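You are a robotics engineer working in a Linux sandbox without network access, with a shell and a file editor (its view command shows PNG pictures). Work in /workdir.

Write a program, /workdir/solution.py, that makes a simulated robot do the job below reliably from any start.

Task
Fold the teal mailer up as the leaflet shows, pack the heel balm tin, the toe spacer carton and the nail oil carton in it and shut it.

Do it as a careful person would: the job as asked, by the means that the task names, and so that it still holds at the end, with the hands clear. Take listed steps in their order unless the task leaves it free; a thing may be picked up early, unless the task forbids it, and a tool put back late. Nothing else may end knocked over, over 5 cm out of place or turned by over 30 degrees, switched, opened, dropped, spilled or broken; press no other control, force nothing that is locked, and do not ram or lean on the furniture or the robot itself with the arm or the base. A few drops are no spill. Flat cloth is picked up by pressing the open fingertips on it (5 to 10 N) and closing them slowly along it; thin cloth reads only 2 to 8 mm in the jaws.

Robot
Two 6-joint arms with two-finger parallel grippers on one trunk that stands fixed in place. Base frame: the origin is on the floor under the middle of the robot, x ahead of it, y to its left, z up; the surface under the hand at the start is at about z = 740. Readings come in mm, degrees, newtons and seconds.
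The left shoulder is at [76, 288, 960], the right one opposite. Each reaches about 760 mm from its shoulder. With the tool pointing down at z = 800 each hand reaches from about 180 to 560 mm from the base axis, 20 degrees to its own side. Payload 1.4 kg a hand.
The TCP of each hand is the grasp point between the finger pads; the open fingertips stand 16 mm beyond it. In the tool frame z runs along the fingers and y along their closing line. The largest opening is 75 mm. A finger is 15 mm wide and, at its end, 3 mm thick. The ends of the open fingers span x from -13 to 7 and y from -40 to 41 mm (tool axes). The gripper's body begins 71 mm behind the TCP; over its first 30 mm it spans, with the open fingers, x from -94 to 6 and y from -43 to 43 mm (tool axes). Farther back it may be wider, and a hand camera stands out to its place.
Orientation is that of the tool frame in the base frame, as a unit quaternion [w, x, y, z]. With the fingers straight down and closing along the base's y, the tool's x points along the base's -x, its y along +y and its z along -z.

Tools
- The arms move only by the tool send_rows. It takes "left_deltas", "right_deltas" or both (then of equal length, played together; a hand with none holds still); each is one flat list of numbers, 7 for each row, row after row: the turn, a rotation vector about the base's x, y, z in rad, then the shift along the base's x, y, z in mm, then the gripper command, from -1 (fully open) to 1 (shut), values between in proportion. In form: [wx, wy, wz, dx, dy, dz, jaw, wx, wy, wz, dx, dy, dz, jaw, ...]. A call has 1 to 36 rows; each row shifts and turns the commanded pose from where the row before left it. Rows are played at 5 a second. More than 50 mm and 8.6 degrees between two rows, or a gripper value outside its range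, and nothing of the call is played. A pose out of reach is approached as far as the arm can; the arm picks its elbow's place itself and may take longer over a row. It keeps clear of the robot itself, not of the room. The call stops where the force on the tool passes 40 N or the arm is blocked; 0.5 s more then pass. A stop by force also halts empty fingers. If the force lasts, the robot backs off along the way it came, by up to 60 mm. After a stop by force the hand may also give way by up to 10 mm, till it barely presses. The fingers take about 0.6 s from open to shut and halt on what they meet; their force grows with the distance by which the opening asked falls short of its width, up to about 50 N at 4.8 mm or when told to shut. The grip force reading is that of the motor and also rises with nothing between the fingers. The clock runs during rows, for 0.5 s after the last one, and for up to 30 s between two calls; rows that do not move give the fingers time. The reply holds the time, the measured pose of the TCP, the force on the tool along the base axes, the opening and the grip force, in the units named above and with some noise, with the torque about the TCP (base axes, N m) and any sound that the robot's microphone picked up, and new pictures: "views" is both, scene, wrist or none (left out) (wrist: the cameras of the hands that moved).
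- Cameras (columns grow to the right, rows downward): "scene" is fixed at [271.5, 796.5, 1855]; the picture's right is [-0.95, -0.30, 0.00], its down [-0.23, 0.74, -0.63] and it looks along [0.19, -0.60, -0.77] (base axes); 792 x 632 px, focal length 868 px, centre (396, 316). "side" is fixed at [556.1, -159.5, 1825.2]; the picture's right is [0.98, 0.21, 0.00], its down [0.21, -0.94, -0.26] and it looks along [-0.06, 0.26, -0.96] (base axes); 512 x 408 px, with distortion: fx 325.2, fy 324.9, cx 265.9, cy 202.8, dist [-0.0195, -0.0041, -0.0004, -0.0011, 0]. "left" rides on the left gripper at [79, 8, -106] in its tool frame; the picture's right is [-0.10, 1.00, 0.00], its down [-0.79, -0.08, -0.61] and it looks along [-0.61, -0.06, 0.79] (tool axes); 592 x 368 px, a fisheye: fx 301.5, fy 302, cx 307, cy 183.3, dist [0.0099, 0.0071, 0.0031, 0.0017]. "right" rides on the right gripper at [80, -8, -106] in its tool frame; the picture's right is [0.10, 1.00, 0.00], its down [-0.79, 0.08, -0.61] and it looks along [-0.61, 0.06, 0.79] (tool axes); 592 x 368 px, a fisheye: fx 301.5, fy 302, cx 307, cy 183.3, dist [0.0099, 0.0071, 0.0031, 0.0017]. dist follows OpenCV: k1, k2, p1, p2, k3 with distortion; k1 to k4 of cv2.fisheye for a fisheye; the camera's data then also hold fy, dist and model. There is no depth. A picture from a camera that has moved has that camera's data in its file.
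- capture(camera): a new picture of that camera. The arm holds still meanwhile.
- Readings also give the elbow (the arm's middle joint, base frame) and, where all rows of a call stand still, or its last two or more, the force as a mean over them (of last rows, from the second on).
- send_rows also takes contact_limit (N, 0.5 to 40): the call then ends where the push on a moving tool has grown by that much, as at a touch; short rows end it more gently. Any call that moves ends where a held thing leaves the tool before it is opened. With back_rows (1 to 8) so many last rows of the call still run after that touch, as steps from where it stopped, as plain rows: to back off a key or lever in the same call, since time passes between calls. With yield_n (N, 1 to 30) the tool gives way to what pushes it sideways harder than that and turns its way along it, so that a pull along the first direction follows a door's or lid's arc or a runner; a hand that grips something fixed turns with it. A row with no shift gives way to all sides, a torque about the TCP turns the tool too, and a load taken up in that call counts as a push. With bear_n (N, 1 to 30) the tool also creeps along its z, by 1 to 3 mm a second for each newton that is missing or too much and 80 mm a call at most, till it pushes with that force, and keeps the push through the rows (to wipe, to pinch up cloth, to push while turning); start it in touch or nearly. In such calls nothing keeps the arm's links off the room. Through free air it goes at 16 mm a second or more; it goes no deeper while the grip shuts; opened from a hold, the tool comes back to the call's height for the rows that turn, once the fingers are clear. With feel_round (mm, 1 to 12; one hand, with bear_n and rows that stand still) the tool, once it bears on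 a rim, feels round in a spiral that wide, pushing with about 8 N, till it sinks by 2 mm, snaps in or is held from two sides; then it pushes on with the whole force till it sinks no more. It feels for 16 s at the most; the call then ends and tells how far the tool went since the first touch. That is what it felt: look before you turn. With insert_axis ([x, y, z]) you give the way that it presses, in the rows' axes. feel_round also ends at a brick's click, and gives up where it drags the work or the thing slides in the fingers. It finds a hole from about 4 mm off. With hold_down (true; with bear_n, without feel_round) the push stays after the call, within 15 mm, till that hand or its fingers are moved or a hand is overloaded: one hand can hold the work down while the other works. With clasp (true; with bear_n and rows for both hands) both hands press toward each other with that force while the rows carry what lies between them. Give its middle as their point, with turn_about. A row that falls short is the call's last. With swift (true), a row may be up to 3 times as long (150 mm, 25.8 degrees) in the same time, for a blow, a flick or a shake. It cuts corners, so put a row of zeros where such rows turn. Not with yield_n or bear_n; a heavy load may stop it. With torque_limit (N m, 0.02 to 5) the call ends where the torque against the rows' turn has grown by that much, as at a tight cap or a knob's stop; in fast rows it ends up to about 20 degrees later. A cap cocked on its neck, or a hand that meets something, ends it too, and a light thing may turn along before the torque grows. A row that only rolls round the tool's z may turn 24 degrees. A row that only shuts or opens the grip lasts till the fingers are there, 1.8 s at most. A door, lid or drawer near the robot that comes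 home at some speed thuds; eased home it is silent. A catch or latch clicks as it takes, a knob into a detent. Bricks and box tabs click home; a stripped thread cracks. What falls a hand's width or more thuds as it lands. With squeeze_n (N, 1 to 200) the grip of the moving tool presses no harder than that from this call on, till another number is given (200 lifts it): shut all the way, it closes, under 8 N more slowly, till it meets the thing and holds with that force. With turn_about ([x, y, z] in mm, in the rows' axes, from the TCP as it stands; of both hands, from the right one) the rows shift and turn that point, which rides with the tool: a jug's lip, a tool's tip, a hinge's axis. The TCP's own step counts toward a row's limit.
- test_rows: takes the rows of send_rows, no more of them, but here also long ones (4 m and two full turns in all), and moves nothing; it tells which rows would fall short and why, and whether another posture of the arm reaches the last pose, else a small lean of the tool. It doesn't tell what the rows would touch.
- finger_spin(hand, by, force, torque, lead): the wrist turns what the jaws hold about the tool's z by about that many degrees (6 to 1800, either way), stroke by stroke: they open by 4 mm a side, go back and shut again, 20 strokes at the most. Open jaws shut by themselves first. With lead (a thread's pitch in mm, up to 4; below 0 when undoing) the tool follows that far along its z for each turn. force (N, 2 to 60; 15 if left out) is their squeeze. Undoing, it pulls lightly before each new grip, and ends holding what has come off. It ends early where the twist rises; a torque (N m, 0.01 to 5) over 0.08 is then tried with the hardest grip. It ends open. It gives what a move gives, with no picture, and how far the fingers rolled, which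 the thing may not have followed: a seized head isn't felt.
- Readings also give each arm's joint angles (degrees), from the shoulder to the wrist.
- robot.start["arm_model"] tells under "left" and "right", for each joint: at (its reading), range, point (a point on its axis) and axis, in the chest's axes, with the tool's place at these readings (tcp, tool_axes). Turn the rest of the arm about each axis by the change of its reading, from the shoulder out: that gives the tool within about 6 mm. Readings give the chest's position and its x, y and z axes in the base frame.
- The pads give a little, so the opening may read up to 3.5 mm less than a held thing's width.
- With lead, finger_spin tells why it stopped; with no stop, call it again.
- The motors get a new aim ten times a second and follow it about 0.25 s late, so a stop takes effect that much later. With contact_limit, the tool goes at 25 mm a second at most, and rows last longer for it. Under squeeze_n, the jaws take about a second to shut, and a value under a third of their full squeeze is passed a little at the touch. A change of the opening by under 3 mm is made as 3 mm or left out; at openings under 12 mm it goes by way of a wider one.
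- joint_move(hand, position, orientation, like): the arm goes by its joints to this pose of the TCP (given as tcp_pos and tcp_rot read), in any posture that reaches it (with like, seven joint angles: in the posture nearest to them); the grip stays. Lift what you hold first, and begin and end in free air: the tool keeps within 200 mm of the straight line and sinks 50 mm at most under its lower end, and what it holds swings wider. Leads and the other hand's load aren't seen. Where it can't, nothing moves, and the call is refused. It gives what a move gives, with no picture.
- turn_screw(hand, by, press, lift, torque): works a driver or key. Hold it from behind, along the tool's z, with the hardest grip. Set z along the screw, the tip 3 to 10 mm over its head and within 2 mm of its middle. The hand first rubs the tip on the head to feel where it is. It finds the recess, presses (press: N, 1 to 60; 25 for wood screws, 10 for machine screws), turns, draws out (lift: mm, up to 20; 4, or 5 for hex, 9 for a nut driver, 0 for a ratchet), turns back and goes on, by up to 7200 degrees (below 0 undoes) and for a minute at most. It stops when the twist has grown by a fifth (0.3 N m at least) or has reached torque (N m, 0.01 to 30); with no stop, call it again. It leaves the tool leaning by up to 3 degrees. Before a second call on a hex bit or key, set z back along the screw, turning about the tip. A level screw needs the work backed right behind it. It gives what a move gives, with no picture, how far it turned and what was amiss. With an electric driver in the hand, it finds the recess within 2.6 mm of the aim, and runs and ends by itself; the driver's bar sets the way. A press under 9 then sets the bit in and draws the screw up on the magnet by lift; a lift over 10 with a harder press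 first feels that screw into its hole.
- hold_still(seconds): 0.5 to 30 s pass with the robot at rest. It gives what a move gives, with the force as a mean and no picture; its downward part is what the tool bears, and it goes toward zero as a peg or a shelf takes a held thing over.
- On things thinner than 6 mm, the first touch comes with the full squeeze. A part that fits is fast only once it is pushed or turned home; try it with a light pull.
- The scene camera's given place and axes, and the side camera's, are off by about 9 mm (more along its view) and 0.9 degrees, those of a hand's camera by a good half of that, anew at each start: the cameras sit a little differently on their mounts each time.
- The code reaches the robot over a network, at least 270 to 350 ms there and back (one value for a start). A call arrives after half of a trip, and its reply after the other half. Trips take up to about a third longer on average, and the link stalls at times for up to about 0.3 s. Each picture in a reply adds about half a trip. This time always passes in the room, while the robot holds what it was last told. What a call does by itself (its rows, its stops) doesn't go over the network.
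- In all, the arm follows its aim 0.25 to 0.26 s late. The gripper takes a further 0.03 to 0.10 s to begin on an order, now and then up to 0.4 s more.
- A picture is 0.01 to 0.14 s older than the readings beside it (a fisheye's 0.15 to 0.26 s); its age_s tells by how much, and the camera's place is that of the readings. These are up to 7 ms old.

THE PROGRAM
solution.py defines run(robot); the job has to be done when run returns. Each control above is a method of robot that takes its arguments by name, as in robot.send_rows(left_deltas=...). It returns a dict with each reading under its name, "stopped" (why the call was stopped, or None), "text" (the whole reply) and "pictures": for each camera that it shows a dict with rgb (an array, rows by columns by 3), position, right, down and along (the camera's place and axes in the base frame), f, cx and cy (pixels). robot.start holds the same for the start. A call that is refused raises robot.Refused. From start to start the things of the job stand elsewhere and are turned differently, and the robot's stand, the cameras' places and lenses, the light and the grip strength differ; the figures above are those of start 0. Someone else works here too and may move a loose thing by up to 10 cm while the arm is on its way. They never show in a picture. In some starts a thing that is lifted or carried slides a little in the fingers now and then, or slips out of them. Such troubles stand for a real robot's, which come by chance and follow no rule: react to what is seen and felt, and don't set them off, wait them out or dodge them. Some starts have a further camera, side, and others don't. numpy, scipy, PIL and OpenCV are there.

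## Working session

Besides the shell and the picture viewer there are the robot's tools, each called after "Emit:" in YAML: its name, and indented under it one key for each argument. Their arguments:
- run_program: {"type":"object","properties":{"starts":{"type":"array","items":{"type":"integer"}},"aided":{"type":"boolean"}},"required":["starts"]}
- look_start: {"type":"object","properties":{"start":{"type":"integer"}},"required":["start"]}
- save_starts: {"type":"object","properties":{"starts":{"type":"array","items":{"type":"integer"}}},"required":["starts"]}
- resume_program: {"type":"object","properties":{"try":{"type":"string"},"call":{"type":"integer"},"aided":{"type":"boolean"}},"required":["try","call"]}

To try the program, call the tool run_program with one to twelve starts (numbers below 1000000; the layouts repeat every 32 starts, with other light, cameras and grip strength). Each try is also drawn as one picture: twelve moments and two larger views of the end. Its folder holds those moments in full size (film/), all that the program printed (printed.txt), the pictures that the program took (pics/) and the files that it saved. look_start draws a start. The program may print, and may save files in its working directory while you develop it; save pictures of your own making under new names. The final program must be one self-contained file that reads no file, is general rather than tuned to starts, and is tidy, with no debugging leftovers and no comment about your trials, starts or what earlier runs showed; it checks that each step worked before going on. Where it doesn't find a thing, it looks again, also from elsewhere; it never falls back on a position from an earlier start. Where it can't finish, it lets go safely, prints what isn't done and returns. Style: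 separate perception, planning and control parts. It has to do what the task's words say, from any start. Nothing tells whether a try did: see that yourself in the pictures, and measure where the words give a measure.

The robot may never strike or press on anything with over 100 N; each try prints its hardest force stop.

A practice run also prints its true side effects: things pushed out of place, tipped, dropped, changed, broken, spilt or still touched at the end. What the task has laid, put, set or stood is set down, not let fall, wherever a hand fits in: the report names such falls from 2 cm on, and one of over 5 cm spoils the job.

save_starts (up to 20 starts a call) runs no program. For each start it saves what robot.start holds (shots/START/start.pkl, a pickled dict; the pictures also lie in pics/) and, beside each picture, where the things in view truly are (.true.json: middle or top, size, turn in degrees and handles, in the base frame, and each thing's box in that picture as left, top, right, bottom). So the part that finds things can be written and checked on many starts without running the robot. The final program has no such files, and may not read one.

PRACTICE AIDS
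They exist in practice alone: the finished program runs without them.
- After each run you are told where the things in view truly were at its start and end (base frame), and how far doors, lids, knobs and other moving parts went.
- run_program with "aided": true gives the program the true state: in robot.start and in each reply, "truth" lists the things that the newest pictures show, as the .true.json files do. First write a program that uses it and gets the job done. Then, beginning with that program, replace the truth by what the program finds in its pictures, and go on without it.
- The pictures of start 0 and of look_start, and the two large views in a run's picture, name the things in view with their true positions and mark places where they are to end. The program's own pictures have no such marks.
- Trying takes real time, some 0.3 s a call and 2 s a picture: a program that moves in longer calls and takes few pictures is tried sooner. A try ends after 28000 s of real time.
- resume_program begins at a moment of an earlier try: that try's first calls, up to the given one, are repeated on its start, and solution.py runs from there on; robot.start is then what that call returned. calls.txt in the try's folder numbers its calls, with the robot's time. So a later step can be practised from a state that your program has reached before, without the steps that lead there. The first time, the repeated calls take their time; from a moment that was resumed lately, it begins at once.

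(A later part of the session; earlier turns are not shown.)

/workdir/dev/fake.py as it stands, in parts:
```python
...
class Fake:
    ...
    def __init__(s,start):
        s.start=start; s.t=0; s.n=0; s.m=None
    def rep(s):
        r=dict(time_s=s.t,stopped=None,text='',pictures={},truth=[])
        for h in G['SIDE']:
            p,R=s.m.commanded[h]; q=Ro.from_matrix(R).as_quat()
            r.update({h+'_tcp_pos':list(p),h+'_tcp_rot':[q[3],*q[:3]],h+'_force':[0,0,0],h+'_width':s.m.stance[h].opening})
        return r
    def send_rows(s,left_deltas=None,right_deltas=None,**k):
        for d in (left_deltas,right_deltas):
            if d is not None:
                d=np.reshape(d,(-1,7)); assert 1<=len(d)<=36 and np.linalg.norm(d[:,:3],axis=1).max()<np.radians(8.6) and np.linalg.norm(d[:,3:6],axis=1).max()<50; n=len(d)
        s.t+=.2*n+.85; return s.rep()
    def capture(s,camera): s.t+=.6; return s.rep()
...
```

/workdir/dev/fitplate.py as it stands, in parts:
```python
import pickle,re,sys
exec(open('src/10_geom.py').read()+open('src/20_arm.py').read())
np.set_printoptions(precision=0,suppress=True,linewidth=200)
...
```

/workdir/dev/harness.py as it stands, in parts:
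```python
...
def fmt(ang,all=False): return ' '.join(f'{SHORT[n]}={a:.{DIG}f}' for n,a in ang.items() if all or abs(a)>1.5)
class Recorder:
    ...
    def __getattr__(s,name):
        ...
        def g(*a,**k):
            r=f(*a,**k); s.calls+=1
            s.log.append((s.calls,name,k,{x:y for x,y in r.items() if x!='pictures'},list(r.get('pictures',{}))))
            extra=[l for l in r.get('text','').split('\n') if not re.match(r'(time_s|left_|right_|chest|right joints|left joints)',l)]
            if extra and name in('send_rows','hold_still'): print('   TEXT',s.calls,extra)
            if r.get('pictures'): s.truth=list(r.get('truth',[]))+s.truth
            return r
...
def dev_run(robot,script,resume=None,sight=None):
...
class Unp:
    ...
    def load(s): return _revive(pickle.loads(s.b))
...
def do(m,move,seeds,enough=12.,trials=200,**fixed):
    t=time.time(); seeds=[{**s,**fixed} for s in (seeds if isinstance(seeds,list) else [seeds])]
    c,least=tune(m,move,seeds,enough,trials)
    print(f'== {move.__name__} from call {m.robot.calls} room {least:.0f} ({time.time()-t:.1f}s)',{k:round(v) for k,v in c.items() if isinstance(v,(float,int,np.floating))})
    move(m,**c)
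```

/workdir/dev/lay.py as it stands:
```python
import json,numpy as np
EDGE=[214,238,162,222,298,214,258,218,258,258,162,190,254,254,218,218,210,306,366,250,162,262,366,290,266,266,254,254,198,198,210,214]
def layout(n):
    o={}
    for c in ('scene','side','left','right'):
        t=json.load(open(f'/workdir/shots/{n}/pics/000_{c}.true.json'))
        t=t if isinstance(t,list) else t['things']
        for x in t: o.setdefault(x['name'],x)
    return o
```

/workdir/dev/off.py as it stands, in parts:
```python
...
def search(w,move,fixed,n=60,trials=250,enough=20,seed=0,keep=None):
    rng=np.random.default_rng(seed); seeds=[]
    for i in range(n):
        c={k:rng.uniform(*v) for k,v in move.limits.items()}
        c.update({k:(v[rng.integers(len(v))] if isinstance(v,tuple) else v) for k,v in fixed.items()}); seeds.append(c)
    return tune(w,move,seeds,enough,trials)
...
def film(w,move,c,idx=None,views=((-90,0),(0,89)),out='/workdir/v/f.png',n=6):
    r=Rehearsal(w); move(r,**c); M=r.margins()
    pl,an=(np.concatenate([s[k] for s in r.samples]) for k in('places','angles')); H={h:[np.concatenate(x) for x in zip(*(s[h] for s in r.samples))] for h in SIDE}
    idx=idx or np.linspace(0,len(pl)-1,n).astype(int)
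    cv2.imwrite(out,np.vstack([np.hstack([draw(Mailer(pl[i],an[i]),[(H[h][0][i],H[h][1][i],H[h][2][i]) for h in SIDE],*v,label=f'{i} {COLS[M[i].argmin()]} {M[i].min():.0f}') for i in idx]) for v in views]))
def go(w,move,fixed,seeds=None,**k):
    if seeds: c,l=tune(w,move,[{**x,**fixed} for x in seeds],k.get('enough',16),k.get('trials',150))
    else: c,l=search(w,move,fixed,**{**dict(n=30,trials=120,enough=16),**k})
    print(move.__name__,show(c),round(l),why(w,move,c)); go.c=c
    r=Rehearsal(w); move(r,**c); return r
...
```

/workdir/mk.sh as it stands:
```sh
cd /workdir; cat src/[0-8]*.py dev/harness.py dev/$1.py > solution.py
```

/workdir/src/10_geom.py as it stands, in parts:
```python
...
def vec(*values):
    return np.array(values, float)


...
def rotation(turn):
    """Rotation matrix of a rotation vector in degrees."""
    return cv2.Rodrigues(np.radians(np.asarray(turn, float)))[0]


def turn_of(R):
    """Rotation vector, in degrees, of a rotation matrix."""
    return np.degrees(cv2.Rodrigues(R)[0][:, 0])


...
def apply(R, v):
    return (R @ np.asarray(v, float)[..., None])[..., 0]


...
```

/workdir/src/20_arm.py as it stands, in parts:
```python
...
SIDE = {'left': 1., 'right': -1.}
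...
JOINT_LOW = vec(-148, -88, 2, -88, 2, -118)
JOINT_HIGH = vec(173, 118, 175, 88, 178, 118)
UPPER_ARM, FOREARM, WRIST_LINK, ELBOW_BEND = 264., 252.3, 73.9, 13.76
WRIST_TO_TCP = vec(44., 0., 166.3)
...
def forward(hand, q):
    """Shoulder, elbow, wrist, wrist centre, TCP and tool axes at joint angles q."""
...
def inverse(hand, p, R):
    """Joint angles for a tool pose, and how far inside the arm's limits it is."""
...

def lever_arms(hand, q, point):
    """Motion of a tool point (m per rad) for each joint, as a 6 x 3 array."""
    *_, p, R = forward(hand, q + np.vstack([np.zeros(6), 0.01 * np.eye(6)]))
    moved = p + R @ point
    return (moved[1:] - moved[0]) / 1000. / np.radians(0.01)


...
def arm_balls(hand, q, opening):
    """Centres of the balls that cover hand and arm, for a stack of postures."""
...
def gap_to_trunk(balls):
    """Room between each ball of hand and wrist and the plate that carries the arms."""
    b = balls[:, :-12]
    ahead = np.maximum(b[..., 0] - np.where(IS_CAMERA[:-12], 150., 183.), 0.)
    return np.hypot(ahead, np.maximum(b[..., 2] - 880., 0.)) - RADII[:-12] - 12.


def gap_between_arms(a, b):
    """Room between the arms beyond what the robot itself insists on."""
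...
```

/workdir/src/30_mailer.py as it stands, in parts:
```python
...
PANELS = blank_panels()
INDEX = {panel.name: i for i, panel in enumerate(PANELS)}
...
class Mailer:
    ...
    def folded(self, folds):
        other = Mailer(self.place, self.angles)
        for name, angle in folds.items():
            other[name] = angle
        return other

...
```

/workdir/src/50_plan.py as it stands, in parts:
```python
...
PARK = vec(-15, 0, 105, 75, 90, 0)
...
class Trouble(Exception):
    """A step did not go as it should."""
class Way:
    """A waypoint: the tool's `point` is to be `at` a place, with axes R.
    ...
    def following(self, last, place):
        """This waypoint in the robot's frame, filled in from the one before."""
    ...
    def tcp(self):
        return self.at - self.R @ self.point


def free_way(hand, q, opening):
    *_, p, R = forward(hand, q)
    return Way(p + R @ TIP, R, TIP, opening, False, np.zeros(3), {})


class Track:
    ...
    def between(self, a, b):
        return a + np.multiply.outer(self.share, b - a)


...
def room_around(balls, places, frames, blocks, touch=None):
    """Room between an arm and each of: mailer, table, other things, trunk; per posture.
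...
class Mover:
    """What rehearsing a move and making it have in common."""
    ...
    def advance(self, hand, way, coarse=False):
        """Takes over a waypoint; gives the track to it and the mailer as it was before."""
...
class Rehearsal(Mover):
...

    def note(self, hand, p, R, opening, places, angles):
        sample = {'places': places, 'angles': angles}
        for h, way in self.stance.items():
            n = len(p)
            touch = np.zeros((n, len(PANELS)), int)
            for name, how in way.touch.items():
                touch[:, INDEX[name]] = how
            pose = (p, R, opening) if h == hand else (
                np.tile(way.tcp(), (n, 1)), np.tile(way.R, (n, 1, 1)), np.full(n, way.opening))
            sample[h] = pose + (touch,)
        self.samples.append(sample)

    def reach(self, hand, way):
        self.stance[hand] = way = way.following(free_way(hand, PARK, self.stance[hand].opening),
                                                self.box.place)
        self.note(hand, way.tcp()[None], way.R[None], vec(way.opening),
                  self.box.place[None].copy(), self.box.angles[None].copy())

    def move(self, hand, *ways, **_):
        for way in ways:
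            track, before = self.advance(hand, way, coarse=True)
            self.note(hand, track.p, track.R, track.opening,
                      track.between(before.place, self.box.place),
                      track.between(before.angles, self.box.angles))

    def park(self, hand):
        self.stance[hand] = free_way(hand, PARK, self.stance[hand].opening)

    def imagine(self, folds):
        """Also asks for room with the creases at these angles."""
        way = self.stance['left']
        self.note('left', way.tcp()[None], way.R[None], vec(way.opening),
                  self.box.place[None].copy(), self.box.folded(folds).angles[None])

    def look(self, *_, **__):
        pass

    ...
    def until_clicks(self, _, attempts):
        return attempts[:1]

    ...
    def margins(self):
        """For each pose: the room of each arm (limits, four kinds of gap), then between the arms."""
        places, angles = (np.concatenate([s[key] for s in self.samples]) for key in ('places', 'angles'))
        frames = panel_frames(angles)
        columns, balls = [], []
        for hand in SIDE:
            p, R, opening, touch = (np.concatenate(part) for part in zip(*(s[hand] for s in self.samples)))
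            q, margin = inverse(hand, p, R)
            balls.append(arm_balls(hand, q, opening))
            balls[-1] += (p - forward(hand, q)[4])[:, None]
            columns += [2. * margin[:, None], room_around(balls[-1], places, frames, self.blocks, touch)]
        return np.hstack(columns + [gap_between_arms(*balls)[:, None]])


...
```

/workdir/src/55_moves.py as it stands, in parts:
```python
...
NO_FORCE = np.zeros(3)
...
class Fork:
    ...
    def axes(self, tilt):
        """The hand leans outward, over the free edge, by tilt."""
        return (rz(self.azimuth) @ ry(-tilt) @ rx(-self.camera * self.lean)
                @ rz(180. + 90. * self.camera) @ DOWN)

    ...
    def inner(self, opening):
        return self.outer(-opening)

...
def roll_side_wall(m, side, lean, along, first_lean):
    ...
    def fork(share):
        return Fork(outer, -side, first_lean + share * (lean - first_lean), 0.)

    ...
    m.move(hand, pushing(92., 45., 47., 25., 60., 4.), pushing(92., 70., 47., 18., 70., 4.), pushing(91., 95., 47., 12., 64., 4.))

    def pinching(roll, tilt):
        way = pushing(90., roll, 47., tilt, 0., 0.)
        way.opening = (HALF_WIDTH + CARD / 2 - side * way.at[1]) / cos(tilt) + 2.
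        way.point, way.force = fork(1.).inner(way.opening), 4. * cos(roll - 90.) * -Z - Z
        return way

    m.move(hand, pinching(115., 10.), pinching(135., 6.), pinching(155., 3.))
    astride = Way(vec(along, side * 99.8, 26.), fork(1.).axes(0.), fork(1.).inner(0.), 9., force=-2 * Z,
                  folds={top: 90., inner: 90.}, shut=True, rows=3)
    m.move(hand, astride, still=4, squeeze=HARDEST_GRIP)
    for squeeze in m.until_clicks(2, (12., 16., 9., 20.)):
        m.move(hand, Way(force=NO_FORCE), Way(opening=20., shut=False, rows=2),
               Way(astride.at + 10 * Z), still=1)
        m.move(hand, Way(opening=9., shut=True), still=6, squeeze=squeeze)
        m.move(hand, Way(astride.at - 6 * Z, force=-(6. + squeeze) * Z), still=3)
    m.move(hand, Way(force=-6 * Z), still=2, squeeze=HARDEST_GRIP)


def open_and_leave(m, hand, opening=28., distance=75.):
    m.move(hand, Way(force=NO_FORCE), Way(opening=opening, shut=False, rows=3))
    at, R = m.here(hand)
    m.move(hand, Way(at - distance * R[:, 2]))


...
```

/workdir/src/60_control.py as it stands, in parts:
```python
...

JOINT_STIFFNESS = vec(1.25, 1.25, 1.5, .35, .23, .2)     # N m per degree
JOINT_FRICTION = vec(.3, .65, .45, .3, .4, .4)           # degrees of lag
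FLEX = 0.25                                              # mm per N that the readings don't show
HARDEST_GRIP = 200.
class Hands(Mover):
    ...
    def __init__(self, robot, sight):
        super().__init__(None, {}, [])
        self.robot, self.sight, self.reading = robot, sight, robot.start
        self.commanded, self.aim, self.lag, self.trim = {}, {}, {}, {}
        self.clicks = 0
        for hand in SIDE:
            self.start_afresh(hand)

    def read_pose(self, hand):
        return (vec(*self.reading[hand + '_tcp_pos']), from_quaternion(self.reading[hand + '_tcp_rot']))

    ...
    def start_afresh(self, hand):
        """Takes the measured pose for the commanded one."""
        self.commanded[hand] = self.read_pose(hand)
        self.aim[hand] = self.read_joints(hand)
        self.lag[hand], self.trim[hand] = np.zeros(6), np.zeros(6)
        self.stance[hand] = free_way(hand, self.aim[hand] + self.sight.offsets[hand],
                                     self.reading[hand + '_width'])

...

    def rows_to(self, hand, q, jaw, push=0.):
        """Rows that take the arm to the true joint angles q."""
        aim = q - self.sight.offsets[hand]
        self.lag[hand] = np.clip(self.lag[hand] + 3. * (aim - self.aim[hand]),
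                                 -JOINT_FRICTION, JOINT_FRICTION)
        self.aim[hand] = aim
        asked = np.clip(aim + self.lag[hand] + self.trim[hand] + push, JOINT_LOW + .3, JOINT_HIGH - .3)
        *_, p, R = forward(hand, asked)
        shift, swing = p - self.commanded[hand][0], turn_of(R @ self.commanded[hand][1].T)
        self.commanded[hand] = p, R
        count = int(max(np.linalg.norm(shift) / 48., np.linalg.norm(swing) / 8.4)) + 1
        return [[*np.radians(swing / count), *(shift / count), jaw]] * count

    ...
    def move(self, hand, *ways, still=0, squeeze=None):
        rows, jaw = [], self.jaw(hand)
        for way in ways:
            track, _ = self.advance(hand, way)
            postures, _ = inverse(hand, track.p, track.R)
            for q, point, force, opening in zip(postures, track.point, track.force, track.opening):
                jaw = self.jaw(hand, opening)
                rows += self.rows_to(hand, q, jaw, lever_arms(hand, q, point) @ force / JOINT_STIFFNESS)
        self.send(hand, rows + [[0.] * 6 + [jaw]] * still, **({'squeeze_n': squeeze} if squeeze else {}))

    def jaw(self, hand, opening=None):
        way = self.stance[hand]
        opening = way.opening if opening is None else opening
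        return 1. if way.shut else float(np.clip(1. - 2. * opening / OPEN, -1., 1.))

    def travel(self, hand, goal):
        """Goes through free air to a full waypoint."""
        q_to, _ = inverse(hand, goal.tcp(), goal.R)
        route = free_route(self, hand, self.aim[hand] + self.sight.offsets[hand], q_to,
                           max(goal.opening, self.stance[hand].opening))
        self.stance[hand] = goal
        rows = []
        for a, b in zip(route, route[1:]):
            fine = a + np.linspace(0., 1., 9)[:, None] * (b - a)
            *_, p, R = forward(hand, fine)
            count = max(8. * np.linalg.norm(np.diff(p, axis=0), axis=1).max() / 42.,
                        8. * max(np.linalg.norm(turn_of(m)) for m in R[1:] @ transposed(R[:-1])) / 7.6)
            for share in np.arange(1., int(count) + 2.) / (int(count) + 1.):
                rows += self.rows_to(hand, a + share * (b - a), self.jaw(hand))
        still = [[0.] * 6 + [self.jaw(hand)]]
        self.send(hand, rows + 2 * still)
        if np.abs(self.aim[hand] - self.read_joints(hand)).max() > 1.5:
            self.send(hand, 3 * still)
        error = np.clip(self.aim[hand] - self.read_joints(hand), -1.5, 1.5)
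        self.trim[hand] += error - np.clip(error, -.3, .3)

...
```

```bash
cd /workdir && cat dev/runlib.py dev/pic.py && cat > /tmp/a.py <<'E'
exec(open('/workdir/dev/off.py').read())
exec(open('/workdir/dev/harness.py').read())
marks=pickle.load(open('/workdir/runs/034_start0/marks.pkl','rb'))
log=pickle.load(open('/workdir/runs/034_start0/log.pkl','rb'))
d=Unp(marks[282]).load()
p,R=d['commanded']['left']
rows=np.reshape([l for l in log if l[0]==284][0][2]['left_deltas'],(-1,7))
for r in rows:
    p=p+r[3:6]; R=rotation(np.degrees(r[:3]))@R
    q,mg=inverse('left',p,R); b=arm_balls('left',q[None],vec(15))
    g=gap_to_trunk(b)[0]; ob=arm_balls('right',inverse('right',*d['commanded']['right'])[0][None],vec(9))
    print(p,q,round(mg),round(g.min()),b[0,g.argmin()],g.argmin(),len(g),gap_between_arms(b,ob))
E
python3 /tmp/a.py
```

```text
import pickle,glob,json,cv2,numpy as np,os
def rundir(r): return sorted(glob.glob(f'/workdir/runs/{int(r):03d}_*'))[0]
def load_log(r):
    """list of (call,name,args,reply,{camera:file})"""
    d=rundir(r); log=pickle.load(open(d+'/log.pkl','rb')); out=[]
    files=sorted(glob.glob(d+'/pics/*.png')); first=os.path.basename(files[0])[:3]
    need=sum(len(e[4]) for e in log); files=files[len(files)-need:] if need else []
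    for c,name,k,rep,cams in log:
        pics={}
        for cam in cams:
            f=next(f for f in files if f.endswith(cam+'.png')); files.remove(f); pics[cam]=f
        out.append((c,name,k,rep,pics))
    return out
def picture(f):
    P=json.load(open(f[:-4]+'.json')); P['rgb']=cv2.imread(f)[...,::-1].copy(); return P
# pic.py RUN cols scale crop(x0,y0,x1,y1 or -) calls...
import sys; sys.path.insert(0,'/workdir/dev')
from runlib import *
log=load_log(sys.argv[1]); cols,sc=int(sys.argv[2]),float(sys.argv[3]); crop=None if sys.argv[4]=='-' else [int(x) for x in sys.argv[4].split(',')]
ims=[]
for c in sys.argv[5:]:
    e=next(e for e in log if e[0]>=int(c) and e[4])
    for cam,f in e[4].items():
        im=cv2.imread(f)
        if crop and cam=='scene': im=im[crop[1]:crop[3],crop[0]:crop[2]]
        k=sc if cam=='scene' or not crop else (crop[3]-crop[1])*sc/im.shape[0]
        im=cv2.resize(im,None,fx=k,fy=k,interpolation=cv2.INTER_AREA if k<1 else cv2.INTER_CUBIC); cv2.putText(im,str(e[0]),(3,14),0,.5,(0,0,255),1); ims.append(im)
rows=[ims[i:i+cols] for i in range(0,len(ims),cols)]
rows=[np.hstack([cv2.copyMakeBorder(i,0,max(j.shape[0] for j in r)-i.shape[0],0,2,0) for i in r]) for r in rows]
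W=max(r.shape[1] for r in rows); cv2.imwrite('/workdir/v/a.png',np.vstack([cv2.copyMakeBorder(r,0,2,0,W-r.shape[1],0) for r in rows]))Traceback (most recent call last):
  File "/tmp/a.py", line 5, in <module>
    d=Unp(marks[282]).load()
          ~~~~~^^^^^
KeyError: 282
```

```bash
cd /workdir && sed -i 's/marks\[282\]/marks[283]/' /tmp/a.py && python3 /tmp/a.py; python3 - <<'E'
import pickle
print(sorted(pickle.load(open('/workdir/runs/034_start0/marks.pkl','rb'))))
E
```

```text
[367.7 179.9 778.3] [ 28.   17.6 142.5 -11.5 109.1  22.6] 32 53 [235.3 175.  819. ] 77 80 [77.9]
[357.  184.3 768.1] [ 28.   18.8 143.4 -11.3 108.7  22.6] 32 44 [226.3 179.3 813.8] 77 80 [80.6]
[346.6 188.5 758.6] [ 28.   20.  144.2 -11.  108.3  22.6] 31 36 [217.6 183.3 809.2] 77 80 [82.9]
[337.7 192.  750.5] [ 28.   21.2 144.7 -10.7 107.9  22.6] 30 28 [210.5 186.6 805.4] 77 80 [85.5]
[328.7 195.5 742.9] [ 28.   22.4 145.3 -10.5 107.5  22.6] 30 21 [203.4 189.9 801.9] 77 80 [87.9]
[319.5 199.1 735.6] [ 28.   23.6 145.8 -10.2 107.1  22.6] 29 14 [196.3 193.1 798.7] 77 80 [90.5]
[310.3 202.7 728.6] [ 28.   24.8 146.3  -9.9 106.7  22.6] 29 7 [189.2 196.4 795.8] 77 80 [93.5]
[300.9 206.4 722.1] [ 28.   26.  146.7  -9.6 106.3  22.6] 28 0 [182.1 199.6 793.2] 77 80 [96.2]
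[300.9 206.4 722.1] [ 28.   26.  146.7  -9.6 106.3  22.6] 28 0 [182.1 199.6 793.2] 77 80 [96.2]
[300.9 206.4 722.1] [ 28.   26.  146.7  -9.6 106.3  22.6] 28 0 [182.1 199.6 793.2] 77 80 [96.2]
[300.9 206.4 722.1] [ 28.   26.  146.7  -9.6 106.3  22.6] 28 0 [182.1 199.6 793.2] 77 80 [96.2]
[1, 2, 4, 5, 7, 9, 11, 13, 15, 17, 18, 20, 22, 24, 26, 28, 30, 32, 34, 35, 37, 39, 41, 43, 45, 47, 49, 50, 51, 53, 54, 55, 57, 58, 59, 60, 62, 63, 65, 66, 67, 68, 69, 70, 72, 73, 75, 78, 79, 81, 84, 87, 90, 91, 94, 97, 100, 103, 106, 109, 110, 112, 113, 115, 116, 117, 118, 119, 120, 121, 123, 124, 125, 126, 128, 129, 131, 133, 135, 136, 138, 141, 144, 147, 150, 153, 156, 159, 162, 165, 168, 171, 174, 177, 180, 183, 184, 186, 188, 190, 192, 194, 195, 198, 201, 204, 207, 210, 213, 216, 219, 222, 224, 226, 228, 230, 232, 234, 236, 238, 240, 242, 243, 244, 245, 247, 248, 249, 250, 252, 253, 254, 256, 257, 259, 261, 263, 265, 267, 269, 271, 273, 275, 277, 279, 281, 283]
```

```bash
cd /workdir && python3 - <<'E'
import re
def sub(f,a,b):
    s=open(f).read(); assert s.count(a)==1,(f,a,s.count(a)); open(f,'w').write(s.replace(a,b))
sub('src/20_arm.py','''def lever_arms(hand, q, point):
    """Motion of a tool point (m per rad) for each joint, as a 6 x 3 array."""
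    *_, p, R = forward(hand, q + np.vstack([np.zeros(6), 0.01 * np.eye(6)]))
    moved = p + R @ point
    return (moved[1:] - moved[0]) / 1000. / np.radians(0.01)
''','''def wind_up(hand, q, point, force):
    """How far beyond each of a stack of postures to command the joints for a push at a tool point."""
    *_, p, R = forward(hand, q[:, None] + np.vstack([np.zeros(6), 0.01 * np.eye(6)]))
    moved = p + apply(R, point[:, None])
    levers = (moved[:, 1:] - moved[:, :1]) / 1000. / np.radians(0.01)
    return apply(levers, force) / JOINT_STIFFNESS
''')
sub('src/20_arm.py','''UPPER_ARM, FOREARM,''','''JOINT_STIFFNESS = vec(1.25, 1.25, 1.5, .35, .23, .2)     # N m per degree
UPPER_ARM, FOREARM,''')
sub('src/60_control.py','''JOINT_STIFFNESS = vec(1.25, 1.25, 1.5, .35, .23, .2)     # N m per degree
''','')
sub('src/60_control.py','''            for q, point, force, opening in zip(postures, track.point, track.force, track.opening):
                jaw = self.jaw(hand, opening)
                rows += self.rows_to(hand, q, jaw, lever_arms(hand, q, point) @ force / JOINT_STIFFNESS)''','''            pushes = wind_up(hand, postures, track.point, track.force)
            for q, push, opening in zip(postures, pushes, track.opening):
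                jaw = self.jaw(hand, opening)
                rows += self.rows_to(hand, q, jaw, push)''')
sub('src/50_plan.py','''    def note(self, hand, p, R, opening, places, angles):
        sample = {'places': places, 'angles': angles}
        for h, way in self.stance.items():
            n = len(p)
            touch = np.zeros((n, len(PANELS)), int)
            for name, how in way.touch.items():
                touch[:, INDEX[name]] = how
            pose = (p, R, opening) if h == hand else (
                np.tile(way.tcp(), (n, 1)), np.tile(way.R, (n, 1, 1)), np.full(n, way.opening))
            sample[h] = pose + (touch,)
        self.samples.append(sample)

    def reach(self, hand, way):
        self.stance[hand] = way = way.following(free_way(hand, PARK, self.stance[hand].opening),
                                                self.box.place)
        self.note(hand, way.tcp()[None], way.R[None], vec(way.opening),
                  self.box.place[None].copy(), self.box.angles[None].copy())

    def move(self, hand, *ways, **_):
        for way in ways:
            track, before = self.advance(hand, way, coarse=True)
            self.note(hand, track.p, track.R, track.opening,
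                      track.between(before.place, self.box.place),
                      track.between(before.angles, self.box.angles))
''','''    def note(self, places, angles, moving=None, track=None):
        sample, n = {'places': places, 'angles': angles}, len(places)
        for hand, way in self.stance.items():
            touch = np.zeros((n, len(PANELS)), int)
            for name, how in way.touch.items():
                touch[:, INDEX[name]] = how
            if hand == moving:
                sample[hand] = track.p, track.R, track.opening, track.point, track.force, touch
            else:
                standing = way.tcp(), way.R, way.opening, way.point, way.force
                sample[hand] = *(np.array([part] * n, float) for part in standing), touch
        self.samples.append(sample)

    def reach(self, hand, way):
        self.stance[hand] = way.following(free_way(hand, PARK, self.stance[hand].opening), self.box.place)
        self.imagine({})

    def move(self, hand, *ways, **_):
        for way in ways:
            track, before = self.advance(hand, way, coarse=True)
            self.note(track.between(before.place, self.box.place),
                      track.between(before.angles, self.box.angles), hand, track)
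''')
sub('src/50_plan.py','''        way = self.stance['left']
        self.note('left', way.tcp()[None], way.R[None], vec(way.opening),
                  self.box.place[None].copy(), self.box.folded(folds).angles[None])
''','''        self.note(self.box.place[None].copy(), self.box.folded(folds).angles[None])
''')
sub('src/50_plan.py','''        columns, balls = [], []
        for hand in SIDE:
            p, R, opening, touch = (np.concatenate(part) for part in zip(*(s[hand] for s in self.samples)))
            q, margin = inverse(hand, p, R)
            balls.append(arm_balls(hand, q, opening))
            balls[-1] += (p - forward(hand, q)[4])[:, None]
            columns += [2. * margin[:, None], room_around(balls[-1], places, frames, self.blocks, touch)]
        return np.hstack(columns + [gap_between_arms(*balls)[:, None]])
''','''        columns, commanded = [], []
        for hand in SIDE:
            p, R, opening, point, force, touch = map(np.concatenate, zip(*(s[hand] for s in self.samples)))
            q, margin = inverse(hand, p, R)
            balls = arm_balls(hand, q, opening) + (p - forward(hand, q)[4])[:, None]
            room = room_around(balls, places, frames, self.blocks, touch)
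            hard = np.linalg.norm(force, axis=1) > 5.
            if hard.any():
                q = q[hard] + wind_up(hand, q[hard], point[hard], force[hard])
                balls[hard] = arm_balls(hand, q, opening[hard])
                margin[hard] = np.minimum(margin[hard], np.minimum(q - JOINT_LOW, JOINT_HIGH - q).min(1))
                room[hard, -1] = gap_to_trunk(balls[hard]).min(1)
            columns += [2. * margin[:, None], room]
            commanded.append(balls)
        return np.hstack(columns + [gap_between_arms(*commanded)[:, None]])
''')
sub('src/55_moves.py','''    m.move(hand, pinching(115., 10.), pinching(135., 6.), pinching(155., 3.))
    astride = Way(vec(along, side * 99.8, 26.), fork(1.).axes(0.), fork(1.).inner(0.), 9., force=-2 * Z,
                  folds={top: 90., inner: 90.}, shut=True, rows=3)
    m.move(hand, astride, still=4, squeeze=HARDEST_GRIP)
    for squeeze in m.until_clicks(2, (12., 16., 9., 20.)):
        m.move(hand, Way(force=NO_FORCE), Way(opening=20., shut=False, rows=2),
               Way(astride.at + 10 * Z), still=1)
        m.move(hand, Way(opening=9., shut=True), still=6, squeeze=squeeze)
        m.move(hand, Way(astride.at - 6 * Z, force=-(6. + squeeze) * Z), still=3)
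''','''    m.move(hand, pinching(115., 10.), pinching(135., 6.), pinching(155., 3.))
    astride = Way(vec(along, side * 99.8, 13.), fork(1.).axes(0.), fork(1.).inner(0.), 9., force=-2 * Z,
                  folds={top: 90., inner: 90.}, shut=True, rows=3)
    m.move(hand, Way(vec(along, side * 84., 13.), point=fork(1.).inner(23.), opening=23.))
    m.move(hand, astride, still=4, squeeze=HARDEST_GRIP)
    for squeeze in m.until_clicks(2, (11., 14., 9., 16.)):
        m.move(hand, Way(force=NO_FORCE), Way(opening=20., shut=False, rows=2),
               Way(astride.at + 22 * Z), still=1)
        m.move(hand, Way(opening=9., shut=True), still=6, squeeze=squeeze)
        m.move(hand, Way(astride.at + 10 * Z, force=-(4. + squeeze) * Z), still=3)
''')
E
sed -i 's/H\[h\]\[2\]\[i\])/H[h][2][i])/' dev/off.py
cat > /tmp/a.py <<'E'
exec(open('/workdir/dev/off.py').read())
exec(open('/workdir/dev/harness.py').read())
marks=pickle.load(open('/workdir/runs/034_start0/marks.pkl','rb'))
d=Unp(marks[254]).load()
w=Mover(d['box'],d['stance'],d['blocks']); w.grips=d['grips']
print(w.box.place,fmt({n:w.box[n] for n in INDEX}))
go(w,roll_side_wall,dict(side=1),seeds=[dict(lean=28,along=5,first_lean=20)],trials=300)
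film(w,roll_side_wall,go.c,idx=[20,30,34,38,42,46],views=((-90,0),(180,0),(0,89)))
E
python3 /tmp/a.py
```

```text
[386.   78.9   4.5] fr=88 ba=91 LFE=85 LBE=86 RFE=90 RBE=90 RO=90 RT=79 RI=101
roll_side_wall dict(lean=35, along=-8, first_lean=29, side=1) 5 Rbox=5@0/30 Lbox=14@22/30 Ltrunk=19@28/30Traceback (most recent call last):
  File "/tmp/a.py", line 8, in <module>
    film(w,roll_side_wall,go.c,idx=[20,30,34,38,42,46],views=((-90,0),(180,0),(0,89)))
    ~~~~^^^^^^^^^^^^^^^^^^^^^^^^^^^^^^^^^^^^^^^^^^^^^^^^^^^^^^^^^^^^^^^^^^^^^^^^^^^^^^
  File "<string>", line 44, in film
IndexError: index 30 is out of bounds for axis 0 with size 30
```

```bash
cd /workdir && cat > dev/t1.py <<'E'
DIG=0
def script(m):
    m.verbose=True; m.snap=('scene',); m.clicks=0
    do(m,roll_side_wall,[dict(lean=34,along=-8,first_lean=29)],enough=4,side=1)
    m.verbose=False; m.snap=()
    open_and_leave(m,'left'); m.park('left'); open_and_leave(m,'right'); m.park('right'); m.look('left','right')
def run(robot): dev_run(robot,script,('034',254))
E
sh mk.sh t1 && python3 dev/fake.py 0 | tail -4
```

```text
   TEXT 287 ['']
   TEXT 288 ['']
   TEXT 289 ['']
calls 292 time 49.60000000000003
```

Emit:
resume_program:
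  try: "034_start0"
  call: 254
  aided: true

```text
start 0: the program ran to its end; ended at 382 s after 18 calls; force stops 0; side effects: parcel right side is still touched; parcel right inner is still touched; parcel left side is still touched; parcel left inner is still touched; picture: runs/035_start0/film.png
truly, at the start (base frame, mm): teal mailer middle [357.0, 34.0, 741.0], turned -76.0 degrees; heel balm tin middle [579.0, -226.0, 756.0], turned 132.0 degrees; teal mailer inside top [360.0, 35.0, 743.0], turned -76.0 degrees; toe spacer carton middle [524.0, -285.0, 756.0], turned 137.0 degrees; nail oil carton middle [473.0, -340.0, 757.0], turned 142.0 degrees; teal mailer front wall middle [266.0, 12.0, 741.0], turned to 0.0 degrees (shut 90.0, open 0.0); teal mailer left outer wall middle [325.0, 165.0, 741.0], turned to 0.0 degrees (shut 90.0, open 0.0); teal mailer left front ear middle [237.0, 136.0, 741.0], turned to -0.0 degrees (shut 90.0, open 0.0); teal mailer back wall middle [447.0, 56.0, 741.0], turned to -0.0 degrees (shut 90.0, open 0.0); teal mailer left wall top middle [316.0, 199.0, 741.0], turned to 0.0 degrees (shut 90.0, open 0.0); teal mailer left back ear middle [415.0, 180.0, 741.0], turned to 0.0 degrees (shut 90.0, open 0.0); teal mailer left inner wall middle [308.0, 232.0, 741.0], turned to 0.0 degrees (shut 90.0, open 0.0); teal mailer right outer wall middle [389.0, -97.0, 741.0], turned to 0.0 degrees (shut 90.0, open 0.0); teal mailer right front ear middle [298.0, -111.0, 741.0], turned to -0.0 degrees (shut 90.0, open 0.0); teal mailer right inner wall middle [405.0, -164.0, 741.0], turned to 0.0 degrees (shut 90.0, open 0.0); teal mailer right back ear middle [476.0, -68.0, 741.0], turned to 0.0 degrees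 (shut 90.0, open 0.0)
truly, at the end (base frame, mm): teal mailer middle [393.0, 80.0, 742.0], turned -86.0 degrees; heel balm tin middle [579.0, -226.0, 756.0], turned 132.0 degrees; teal mailer inside top [397.0, 81.0, 743.0], turned -86.0 degrees; toe spacer carton middle [524.0, -285.0, 756.0], turned 137.0 degrees; nail oil carton middle [473.0, -340.0, 757.0], turned 142.0 degrees; teal mailer left front ear middle [352.0, 178.0, 773.0], turned to 89.5 degrees (shut 90.0, open 0.0); teal mailer right inner wall middle [400.0, -16.0, 775.0], turned to 101.4 degrees (shut 90.0, open 0.0); teal mailer left inner wall middle [387.0, 170.0, 776.0], turned to 79.5 degrees (shut 90.0, open 0.0); teal mailer right outer wall middle [400.0, -22.0, 774.0], turned to 90.3 degrees (shut 90.0, open 0.0); teal mailer left outer wall middle [386.0, 184.0, 774.0], turned to 89.0 degrees (shut 90.0, open 0.0); teal mailer right front ear middle [365.0, -22.0, 773.0], turned to 89.8 degrees (shut 90.0, open 0.0); teal mailer right wall top middle [400.0, -19.0, 806.0], turned to 78.9 degrees (shut 90.0, open 0.0); teal mailer left wall top middle [387.0, 181.0, 805.0], turned to 86.0 degrees (shut 90.0, open 0.0); teal mailer right back ear middle [434.0, -17.0, 772.0], turned to 89.8 degrees (shut 90.0, open 0.0); teal mailer left back ear middle [420.0, 183.0, 772.0], turned to 89.5 degrees (shut 90.0, open 0.0); teal mailer front wall middle [331.0, 76.0, 773.0], turned to 87.8 degrees (shut 90.0, open 0.0)
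truly, parts that move: teal mailer front wall turns from 90 (shut) to 0 (open) degrees: 0 at the start, 0 to 91.1 on the way, 87.8 at the end; teal mailer left outer wall turns from 90 (shut) to 0 (open) degrees: 0 at the start, 0 to 89 on the way, 89 at the end; teal mailer left front ear turns from 90 (shut) to 0 (open) degrees: -0 at the start, -6.9 to 165.7 on the way, 89.5 at the end; teal mailer back wall turns from 90 (shut) to 0 (open) degrees: -0 at the start, -0 to 90.7 on the way, 90.6 at the end; teal mailer left wall top turns from 90 (shut) to 0 (open) degrees: 0 at the start, 0 to 98 on the way, 86 at the end; teal mailer left back ear turns from 90 (shut) to 0 (open) degrees: 0 at the start, -25.5 to 161.5 on the way, 89.5 at the end; teal mailer left inner wall turns from 90 (shut) to 0 (open) degrees: 0 at the start, 0 to 79.6 on the way, 79.5 at the end; teal mailer right outer wall turns from 90 (shut) to 0 (open) degrees: 0 at the start, 0 to 90.4 on the way, 90.3 at the end
E=90 RO=90 RT=79 RI=101 tilt 0
257 travel l at [ -8. 262.  47.] short [-2.3 -1.7  1. ] F [ 1.5  1.  -1.6] w 0.0
258 move r at [ -14.6 -107.5   19.5] short [ -8.7  -7.1 -12.4] F [-0.9  0.7  0. ] w 8.8
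     [259] true [388.9  78.4   4.6] fr=88 ba=91 RFE=90 RBE=90 RO=90 RT=79 RI=101 tilt 9 | plan RO=90 RT=79 RI=101
260 move l at [ -8. 212.  12.] short [-1.2  1.6  1.5] F [ 1.8  2.5 -2.9] w 0.0
     [261] true [389.2  78.2   4.5] fr=88 ba=91 RFE=90 RBE=90 RO=90 RT=79 RI=102 tilt 9 | plan RO=90 RT=79 RI=101
262 move l at [ -8.  200.7  56.3] short [-2.6  2.4 -2.2] F [ 1.9  2.4 -0.3] w 0.0
     [263] true [389.4  78.    4.4] fr=88 ba=91 LO=8 LT=4 LI=4 RFE=90 RBE=90 RO=90 RT=79 RI=102 tilt 10 | plan RO=90 RT=79 RI=101
264 move r at [ -14.6 -103.7   20. ] short [ -7.6 -10.9 -10.7] F [-3.8 -2.9 12.2] w 8.8
     [265] true [391.6  80.9   4.2] fr=88 LFE=87 LO=25 LT=8 LI=8 RFE=90 RBE=90 RO=90 RT=79 RI=101 tilt 0 | plan RO=90 RT=79 RI=101
266 move l at [ -8.  100.4 113.2] short [ 0.6  4.2 -3.5] F [ 0.6  1.9 -3.6] w 0.0
     [267] true [391.6  80.9   4.2] fr=88 LFE=89 LO=87 LT=7 LI=6 RFE=90 RBE=90 RO=90 RT=79 RI=101 tilt 0 | plan RO=90 RT=79 RI=101
268 move l at [-8.  50.  65.7] short [ 2.4 -0.9  4.7] F [-2.8  2.2  2.7] w 64.2
     [269] true [391.7  81.    4. ] LFE=89 LBE=90 LO=88 LT=84 LI=12 RFE=90 RBE=90 RO=90 RT=79 RI=101 tilt 0 | plan RO=90 RT=79 RI=101
270 move l at [-8.  75.3 24.2] short [-0.3  2.   0.8] F [-1.5  1.2  2.9] w 31.0
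     [271] true [392.1  80.    3.9] fr=88 LFE=90 LBE=90 LO=89 LT=98 LI=53 RFE=90 RBE=90 RO=90 RT=79 RI=101 tilt 0 | plan RO=90 RT=79 RI=101
   TEXT 272 ['stopped in row 1 (left hand): the held thing left the tool; the commanded pose is now the measured one']
272 move l at [-2.2 93.2 13.9] short [0. 0. 0.] F [-0.6  0.  -0.8] w 23.1
^^^^^^^^^^^^^^^^^^^^^^^^^^^^^^^^^^^^^^^^^^^^^^^^^^^^^
  File "solution.py", line 1232, in move
    try: super().move(hand,*ways,**k)
         ~~~~~~~~~~~~^^^^^^^^^^^^^^^^
  File "solution.py", line 1099, in move
    self.send(hand, rows + [[0.] * 6 + [jaw]] * still, **({'squeeze_n': squeeze} if squeeze else {}))
    ~~~~~~~~~^^^^^^^^^^^^^^^^^^^^^^^^^^^^^^^^^^^^^^^^^^^^^^^^^^^^^^^^^^^^^^^^^^^^^^^^^^^^^^^^^^^^^^^^
  File "solution.py", line 1088, in send
    raise Trouble(f"the {hand} arm was stopped: {self.reading['stopped'] or 'out of reach'}")
<run_path>.Trouble: the left arm was stopped: stopped in row 1 (left hand): the held thing left the tool; the commanded pose is now the measured one

calls 272 time 382.1
```

```bash
cd /workdir && python3 - <<'E'
def sub(f,a,b):
    s=open(f).read(); assert s.count(a)==1,(f,a,s.count(a)); open(f,'w').write(s.replace(a,b))
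s=open('src/60_control.py').read()
a=s.index('    def rows_to('); b=s.index('    def jaw(')
s=s[:a]+'''    def command_for(self, hand, q, jaw, push=0.):
        """The pose and grip to command for the arm to get to the true joint angles q."""
        aim = q - self.sight.offsets[hand]
        self.lag[hand] = np.clip(self.lag[hand] + 3. * (aim - self.aim[hand]),
                                 -JOINT_FRICTION, JOINT_FRICTION)
        self.aim[hand] = aim
        asked = np.clip(aim + self.lag[hand] + self.trim[hand] + push, JOINT_LOW + .3, JOINT_HIGH - .3)
        return *forward(hand, asked)[4:], jaw

    def rows_through(self, hand, commands):
        """Rows for a list of commands, each with the number of the command it serves."""
        rows, (last_p, last_R) = [], self.commanded[hand]
        for number, (p, R, jaw) in enumerate(commands):
            shift, swing = p - last_p, turn_of(R @ last_R.T)
            count = int(max(np.linalg.norm(shift) / 48., np.linalg.norm(swing) / 8.4)) + 1
            rows += [(number, [*np.radians(swing / count), *(shift / count), jaw])] * count
            last_p, last_R = p, R
        return rows

    def send(self, hand, commands, **options):
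        """Plays commands.  Card that slides out of the fingers is no reason to break off."""
        rows, slips = self.rows_through(hand, commands), 0
        while rows:
            batch, rows = rows[:36], rows[36:]
            deltas = [float(x) for _, row in batch for x in row]
            self.reading = self.robot.send_rows(**{hand + '_deltas': deltas}, views='none', **options)
            text, stopped = self.reading['text'], self.reading['stopped']
            self.clicks += text.count('click')
            if stopped and 'left the tool' in text and not self.carrying and slips < 4:
                row = min(int(re.search(r'row (\\d+)', text).group(1)), len(batch))
                self.commanded[hand], slips = self.read_pose(hand), slips + 1
                commands = commands[batch[row - 1][0]:]
                rows = self.rows_through(hand, commands)
            elif stopped or any(float(mm) > 12. for mm in re.findall(r'short by ([\\d.]+) mm', text)):
                self.start_afresh(hand)
                raise Trouble(f"the {hand} arm was stopped: {stopped or 'out of reach'}")
        self.commanded[hand] = commands[-1][:2]

    def stay(self, hand, rows):
        return [(*self.commanded[hand], self.jaw(hand))] * rows

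    def move(self, hand, *ways, still=0, squeeze=None):
        commands = []
        for way in ways:
            track, _ = self.advance(hand, way)
            postures, _ = inverse(hand, track.p, track.R)
            pushes = wind_up(hand, postures, track.point, track.force)
            commands += [self.command_for(hand, q, self.jaw(hand, opening), push)
                         for q, push, opening in zip(postures, pushes, track.opening)]
        self.send(hand, commands + commands[-1:] * still, **({'squeeze_n': squeeze} if squeeze else {}))

'''+s[b:]
s=s.replace('''        rows = []
        for a, b in zip(route''','''        commands = []
        for a, b in zip(route''').replace('''                rows += self.rows_to(hand, a + share * (b - a), self.jaw(hand))
        still = [[0.] * 6 + [self.jaw(hand)]]
        self.send(hand, rows + 2 * still)
''','''                commands.append(self.command_for(hand, a + share * (b - a), self.jaw(hand)))
        self.send(hand, commands + commands[-1:] * 2)
''').replace("self.send(hand, 3 * still)","self.send(hand, self.stay(hand, 3))").replace("        self.clicks = 0\n        for hand","        self.clicks, self.carrying = 0, False\n        for hand")
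open('src/60_control.py','w').write(s)
# fake: track the commanded pose by itself
sub('dev/fake.py',"p,R=s.m.commanded[h]; q","p,R=s.pose.get(h,s.m.commanded[h]); q")
sub('dev/fake.py',"s.start=start; s.t=0;","s.pose={}; s.start=start; s.t=0;")
sub('dev/fake.py',"        s.t+=.2*n+.85; return s.rep()","""        for h,d in (('left',left_deltas),('right',right_deltas)):
            if d is not None:
                p,R=s.pose.get(h,s.m.commanded[h])
                for r in np.reshape(d,(-1,7)): p=p+r[3:6]; R=Ro.from_rotvec(r[:3]).as_matrix()@R
                s.pose[h]=p,R
        s.t+=.2*n+.85; return s.rep()""")
sub('dev/harness.py',"if extra and name","if any(extra) and name")
E
sed -i "s/('034',254)/('035',254)/" dev/t1.py; sh mk.sh t1 && python3 dev/fake.py 0 | tail -4
```

```text
     [281] true None  tilt None | plan RO=90 RT=79 RI=101
282 move l at [-8.  99.8 23. ] short [18.9 -7.9 16.7] F [0. 0. 0.] w 9.0
     [283] true None  tilt None | plan RO=90 RT=79 RI=101
calls 292 time 49.60000000000003
```

Emit:
resume_program:
  try: "035_start0"
  call: 254
  aided: true

```text
start 0: the program ran to its end; ended at 413 s after 40 calls; force stops 0; side effects: none; picture: runs/036_start0/film.png
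truly, at the start (base frame, mm): teal mailer middle [357.0, 34.0, 741.0], turned -76.0 degrees; heel balm tin middle [579.0, -226.0, 756.0], turned 132.0 degrees; teal mailer inside top [360.0, 35.0, 743.0], turned -76.0 degrees; toe spacer carton middle [524.0, -285.0, 756.0], turned 137.0 degrees; nail oil carton middle [473.0, -340.0, 757.0], turned 142.0 degrees; teal mailer front wall middle [266.0, 12.0, 741.0], turned to 0.0 degrees (shut 90.0, open 0.0); teal mailer left outer wall middle [325.0, 165.0, 741.0], turned to 0.0 degrees (shut 90.0, open 0.0); teal mailer left front ear middle [237.0, 136.0, 741.0], turned to -0.0 degrees (shut 90.0, open 0.0); teal mailer back wall middle [447.0, 56.0, 741.0], turned to -0.0 degrees (shut 90.0, open 0.0); teal mailer left wall top middle [316.0, 199.0, 741.0], turned to 0.0 degrees (shut 90.0, open 0.0); teal mailer left back ear middle [415.0, 180.0, 741.0], turned to 0.0 degrees (shut 90.0, open 0.0); teal mailer left inner wall middle [308.0, 232.0, 741.0], turned to 0.0 degrees (shut 90.0, open 0.0); teal mailer right outer wall middle [389.0, -97.0, 741.0], turned to 0.0 degrees (shut 90.0, open 0.0); teal mailer right front ear middle [298.0, -111.0, 741.0], turned to -0.0 degrees (shut 90.0, open 0.0); teal mailer right inner wall middle [405.0, -164.0, 741.0], turned to 0.0 degrees (shut 90.0, open 0.0); teal mailer right back ear middle [476.0, -68.0, 741.0], turned to 0.0 degrees (shut 90.0, open 0.0)
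truly, at the end (base frame, mm): teal mailer middle [400.0, 85.0, 741.0], turned -86.0 degrees; heel balm tin middle [579.0, -226.0, 756.0], turned 132.0 degrees; teal mailer inside top [404.0, 85.0, 743.0], turned -86.0 degrees; toe spacer carton middle [524.0, -285.0, 756.0], turned 137.0 degrees; nail oil carton middle [473.0, -340.0, 757.0], turned 142.0 degrees; teal mailer left lid wing middle [452.0, 205.0, 865.0], turned to 0.6 degrees (shut 90.0, open 0.0); teal mailer left wall top middle [393.0, 185.0, 805.0], turned to 82.3 degrees (shut 90.0, open 0.0); teal mailer left front ear middle [358.0, 182.0, 772.0], turned to 89.5 degrees (shut 90.0, open 0.0); teal mailer left outer wall middle [393.0, 188.0, 773.0], turned to 89.6 degrees (shut 90.0, open 0.0); teal mailer left inner wall middle [393.0, 181.0, 774.0], turned to 97.0 degrees (shut 90.0, open 0.0); teal mailer tuck flap middle [462.0, 90.0, 952.0], turned to -1.2 degrees (shut 90.0, open 0.0); order board middle [526.0, -283.0, 744.0], turned 137.0 degrees; teal mailer lid middle [461.0, 90.0, 864.0], turned to -0.1 degrees (shut 90.0, open 0.0); teal mailer front wall middle [339.0, 80.0, 773.0], turned to 89.1 degrees (shut 90.0, open 0.0); teal mailer right lid wing middle [470.0, -26.0, 865.0], turned to 0.1 degrees (shut 90.0, open 0.0); teal mailer back wall middle [462.0, 90.0, 773.0], turned to 90.2 degrees (shut 90.0, open 0.0)
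truly, parts that move: teal mailer front wall turns from 90 (shut) to 0 (open) degrees: 0 at the start, 0 to 89.1 on the way, 89.1 at the end; teal mailer left outer wall turns from 90 (shut) to 0 (open) degrees: 0 at the start, 0 to 90.3 on the way, 89.6 at the end; teal mailer left front ear turns from 90 (shut) to 0 (open) degrees: -0 at the start, -0 to 89.8 on the way, 89.5 at the end; teal mailer back wall turns from 90 (shut) to 0 (open) degrees: -0 at the start, -0 to 90.6 on the way, 90.2 at the end; teal mailer left wall top turns from 90 (shut) to 0 (open) degrees: 0 at the start, 0 to 98.1 on the way, 82.3 at the end; teal mailer left back ear turns from 90 (shut) to 0 (open) degrees: 0 at the start, 0 to 89.8 on the way, 89.5 at the end; teal mailer left inner wall turns from 90 (shut) to 0 (open) degrees: 0 at the start, 0 to 107.5 on the way, 97 at the end; teal mailer right outer wall turns from 90 (shut) to 0 (open) degrees: 0 at the start, 0 to 90.4 on the way, 89.7 at the end
79 RI=102 tilt 10 | plan RO=90 RT=79 RI=101
264 move r at [ -14.6 -103.7   20. ] short [ -8.4 -10.8 -10.8] F [-4.2 -2.9 11.6] w 8.8
     [265] true [391.6  81.1   4.1] fr=88 LFE=87 LO=25 LT=9 LI=8 RFE=90 RBE=90 RO=90 RT=79 RI=101 tilt 1 | plan RO=90 RT=79 RI=101
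266 move l at [ -8.  100.4 113.2] short [ 1.3  4.  -3. ] F [ 0.6  1.9 -3.5] w 0.0
     [267] true [392.1  81.2   4.4] fr=88 LFE=89 LO=87 LT=7 LI=6 RFE=90 RBE=90 RO=90 RT=79 RI=101 tilt 0 | plan RO=90 RT=79 RI=101
268 move l at [-8.  50.  65.7] short [ 3.3 -1.2  5.1] F [-2.2  1.1  2.2] w 64.2
     [269] true [392.  81.   4.] LFE=89 LBE=89 LO=88 LT=84 LI=12 RFE=90 RBE=90 RO=90 RT=79 RI=101 tilt 0 | plan RO=90 RT=79 RI=101
270 move l at [-8.  75.3 24.2] short [1.1 1.9 2. ] F [-3.   2.7  3.4] w 31.5
     [271] true [392.3  80.9   4.2] fr=88 LFE=90 LBE=90 LO=89 LT=98 LI=53 RFE=90 RBE=90 RO=90 RT=79 RI=101 tilt 0 | plan RO=90 RT=79 RI=101
   TEXT 272 ['stopped in row 1 (left hand): the held thing left the tool; the commanded pose is now the measured one']
273 move l at [-8. 84. 13.] short [-1.   2.7 -1.6] F [-3.4  2.6  7.3] w 22.2
     [274] true [393.3  80.1   4.1] fr=88 LFE=90 LBE=90 LO=89 LT=89 LI=75 RFE=90 RBE=90 RO=90 RT=79 RI=101 tilt 0 | plan RO=90 RT=79 RI=101
275 move l at [-8.  99.8 13. ] short [-2.6  2.6 -1. ] F [-1.5  2.8  3.5] w 8.6
     [276] true [394.3  79.    3.6] fr=88 LFE=90 LBE=90 LO=90 LT=73 LI=108 RFE=90 RBE=90 RO=90 RT=79 RI=101 tilt 0 | plan RO=90 RT=79 RI=101
277 move l at [-8.  99.8 35. ] short [0.3 2.8 0.7] F [ 0.8 -0.4 -1.5] w 20.5
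     [278] true [394.3  79.    3.6] fr=88 LFE=90 LBE=90 LO=90 LT=77 LI=102 RFE=90 RBE=90 RO=90 RT=79 RI=101 tilt 0 | plan RO=90 RT=79 RI=101
279 move l at [-8.  99.8 35. ] short [-0.4  2.5 -0.3] F [ 0.7 -0.   0.2] w 9.2
     [280] true [394.3  79.    4. ] LFE=90 LBE=90 LO=90 LT=78 LI=102 RFE=90 RBE=90 RO=90 RT=79 RI=101 tilt 0 | plan RO=90 RT=79 RI=101
   TEXT 281 ['heard: click, click']
281 move l at [-8.  99.8 23. ] short [-1.7  1.2  1.4] F [-0.9  0.2 15.1] w 9.2
     [282] true [394.3  78.    3.6] fr=89 LFE=90 LBE=90 LO=90 LT=83 LI=98 RFE=90 RBE=90 RO=90 RT=79 RI=102 tilt 0 | plan RO=90 RT=79 RI=101
283 move l at [-8.  99.8 23. ] short [-3.1  1.7  2.8] F [-2.1 -0.2  9.1] w 8.6
     [284] true [394.3  78.    3.6] fr=89 LFE=90 LBE=90 LO=90 LT=83 LI=98 RFE=90 RBE=90 RO=90 RT=79 RI=102 tilt 0 | plan RO=90 RT=79 RI=101
   [294] look: place [400.5  85.1   4.4] was [386.  79.   4.] fr=89 ba=90 LFE=90 LBE=90 LO=90 LT=82 LI=97 tilt 0
calls 294 time 411.5
```

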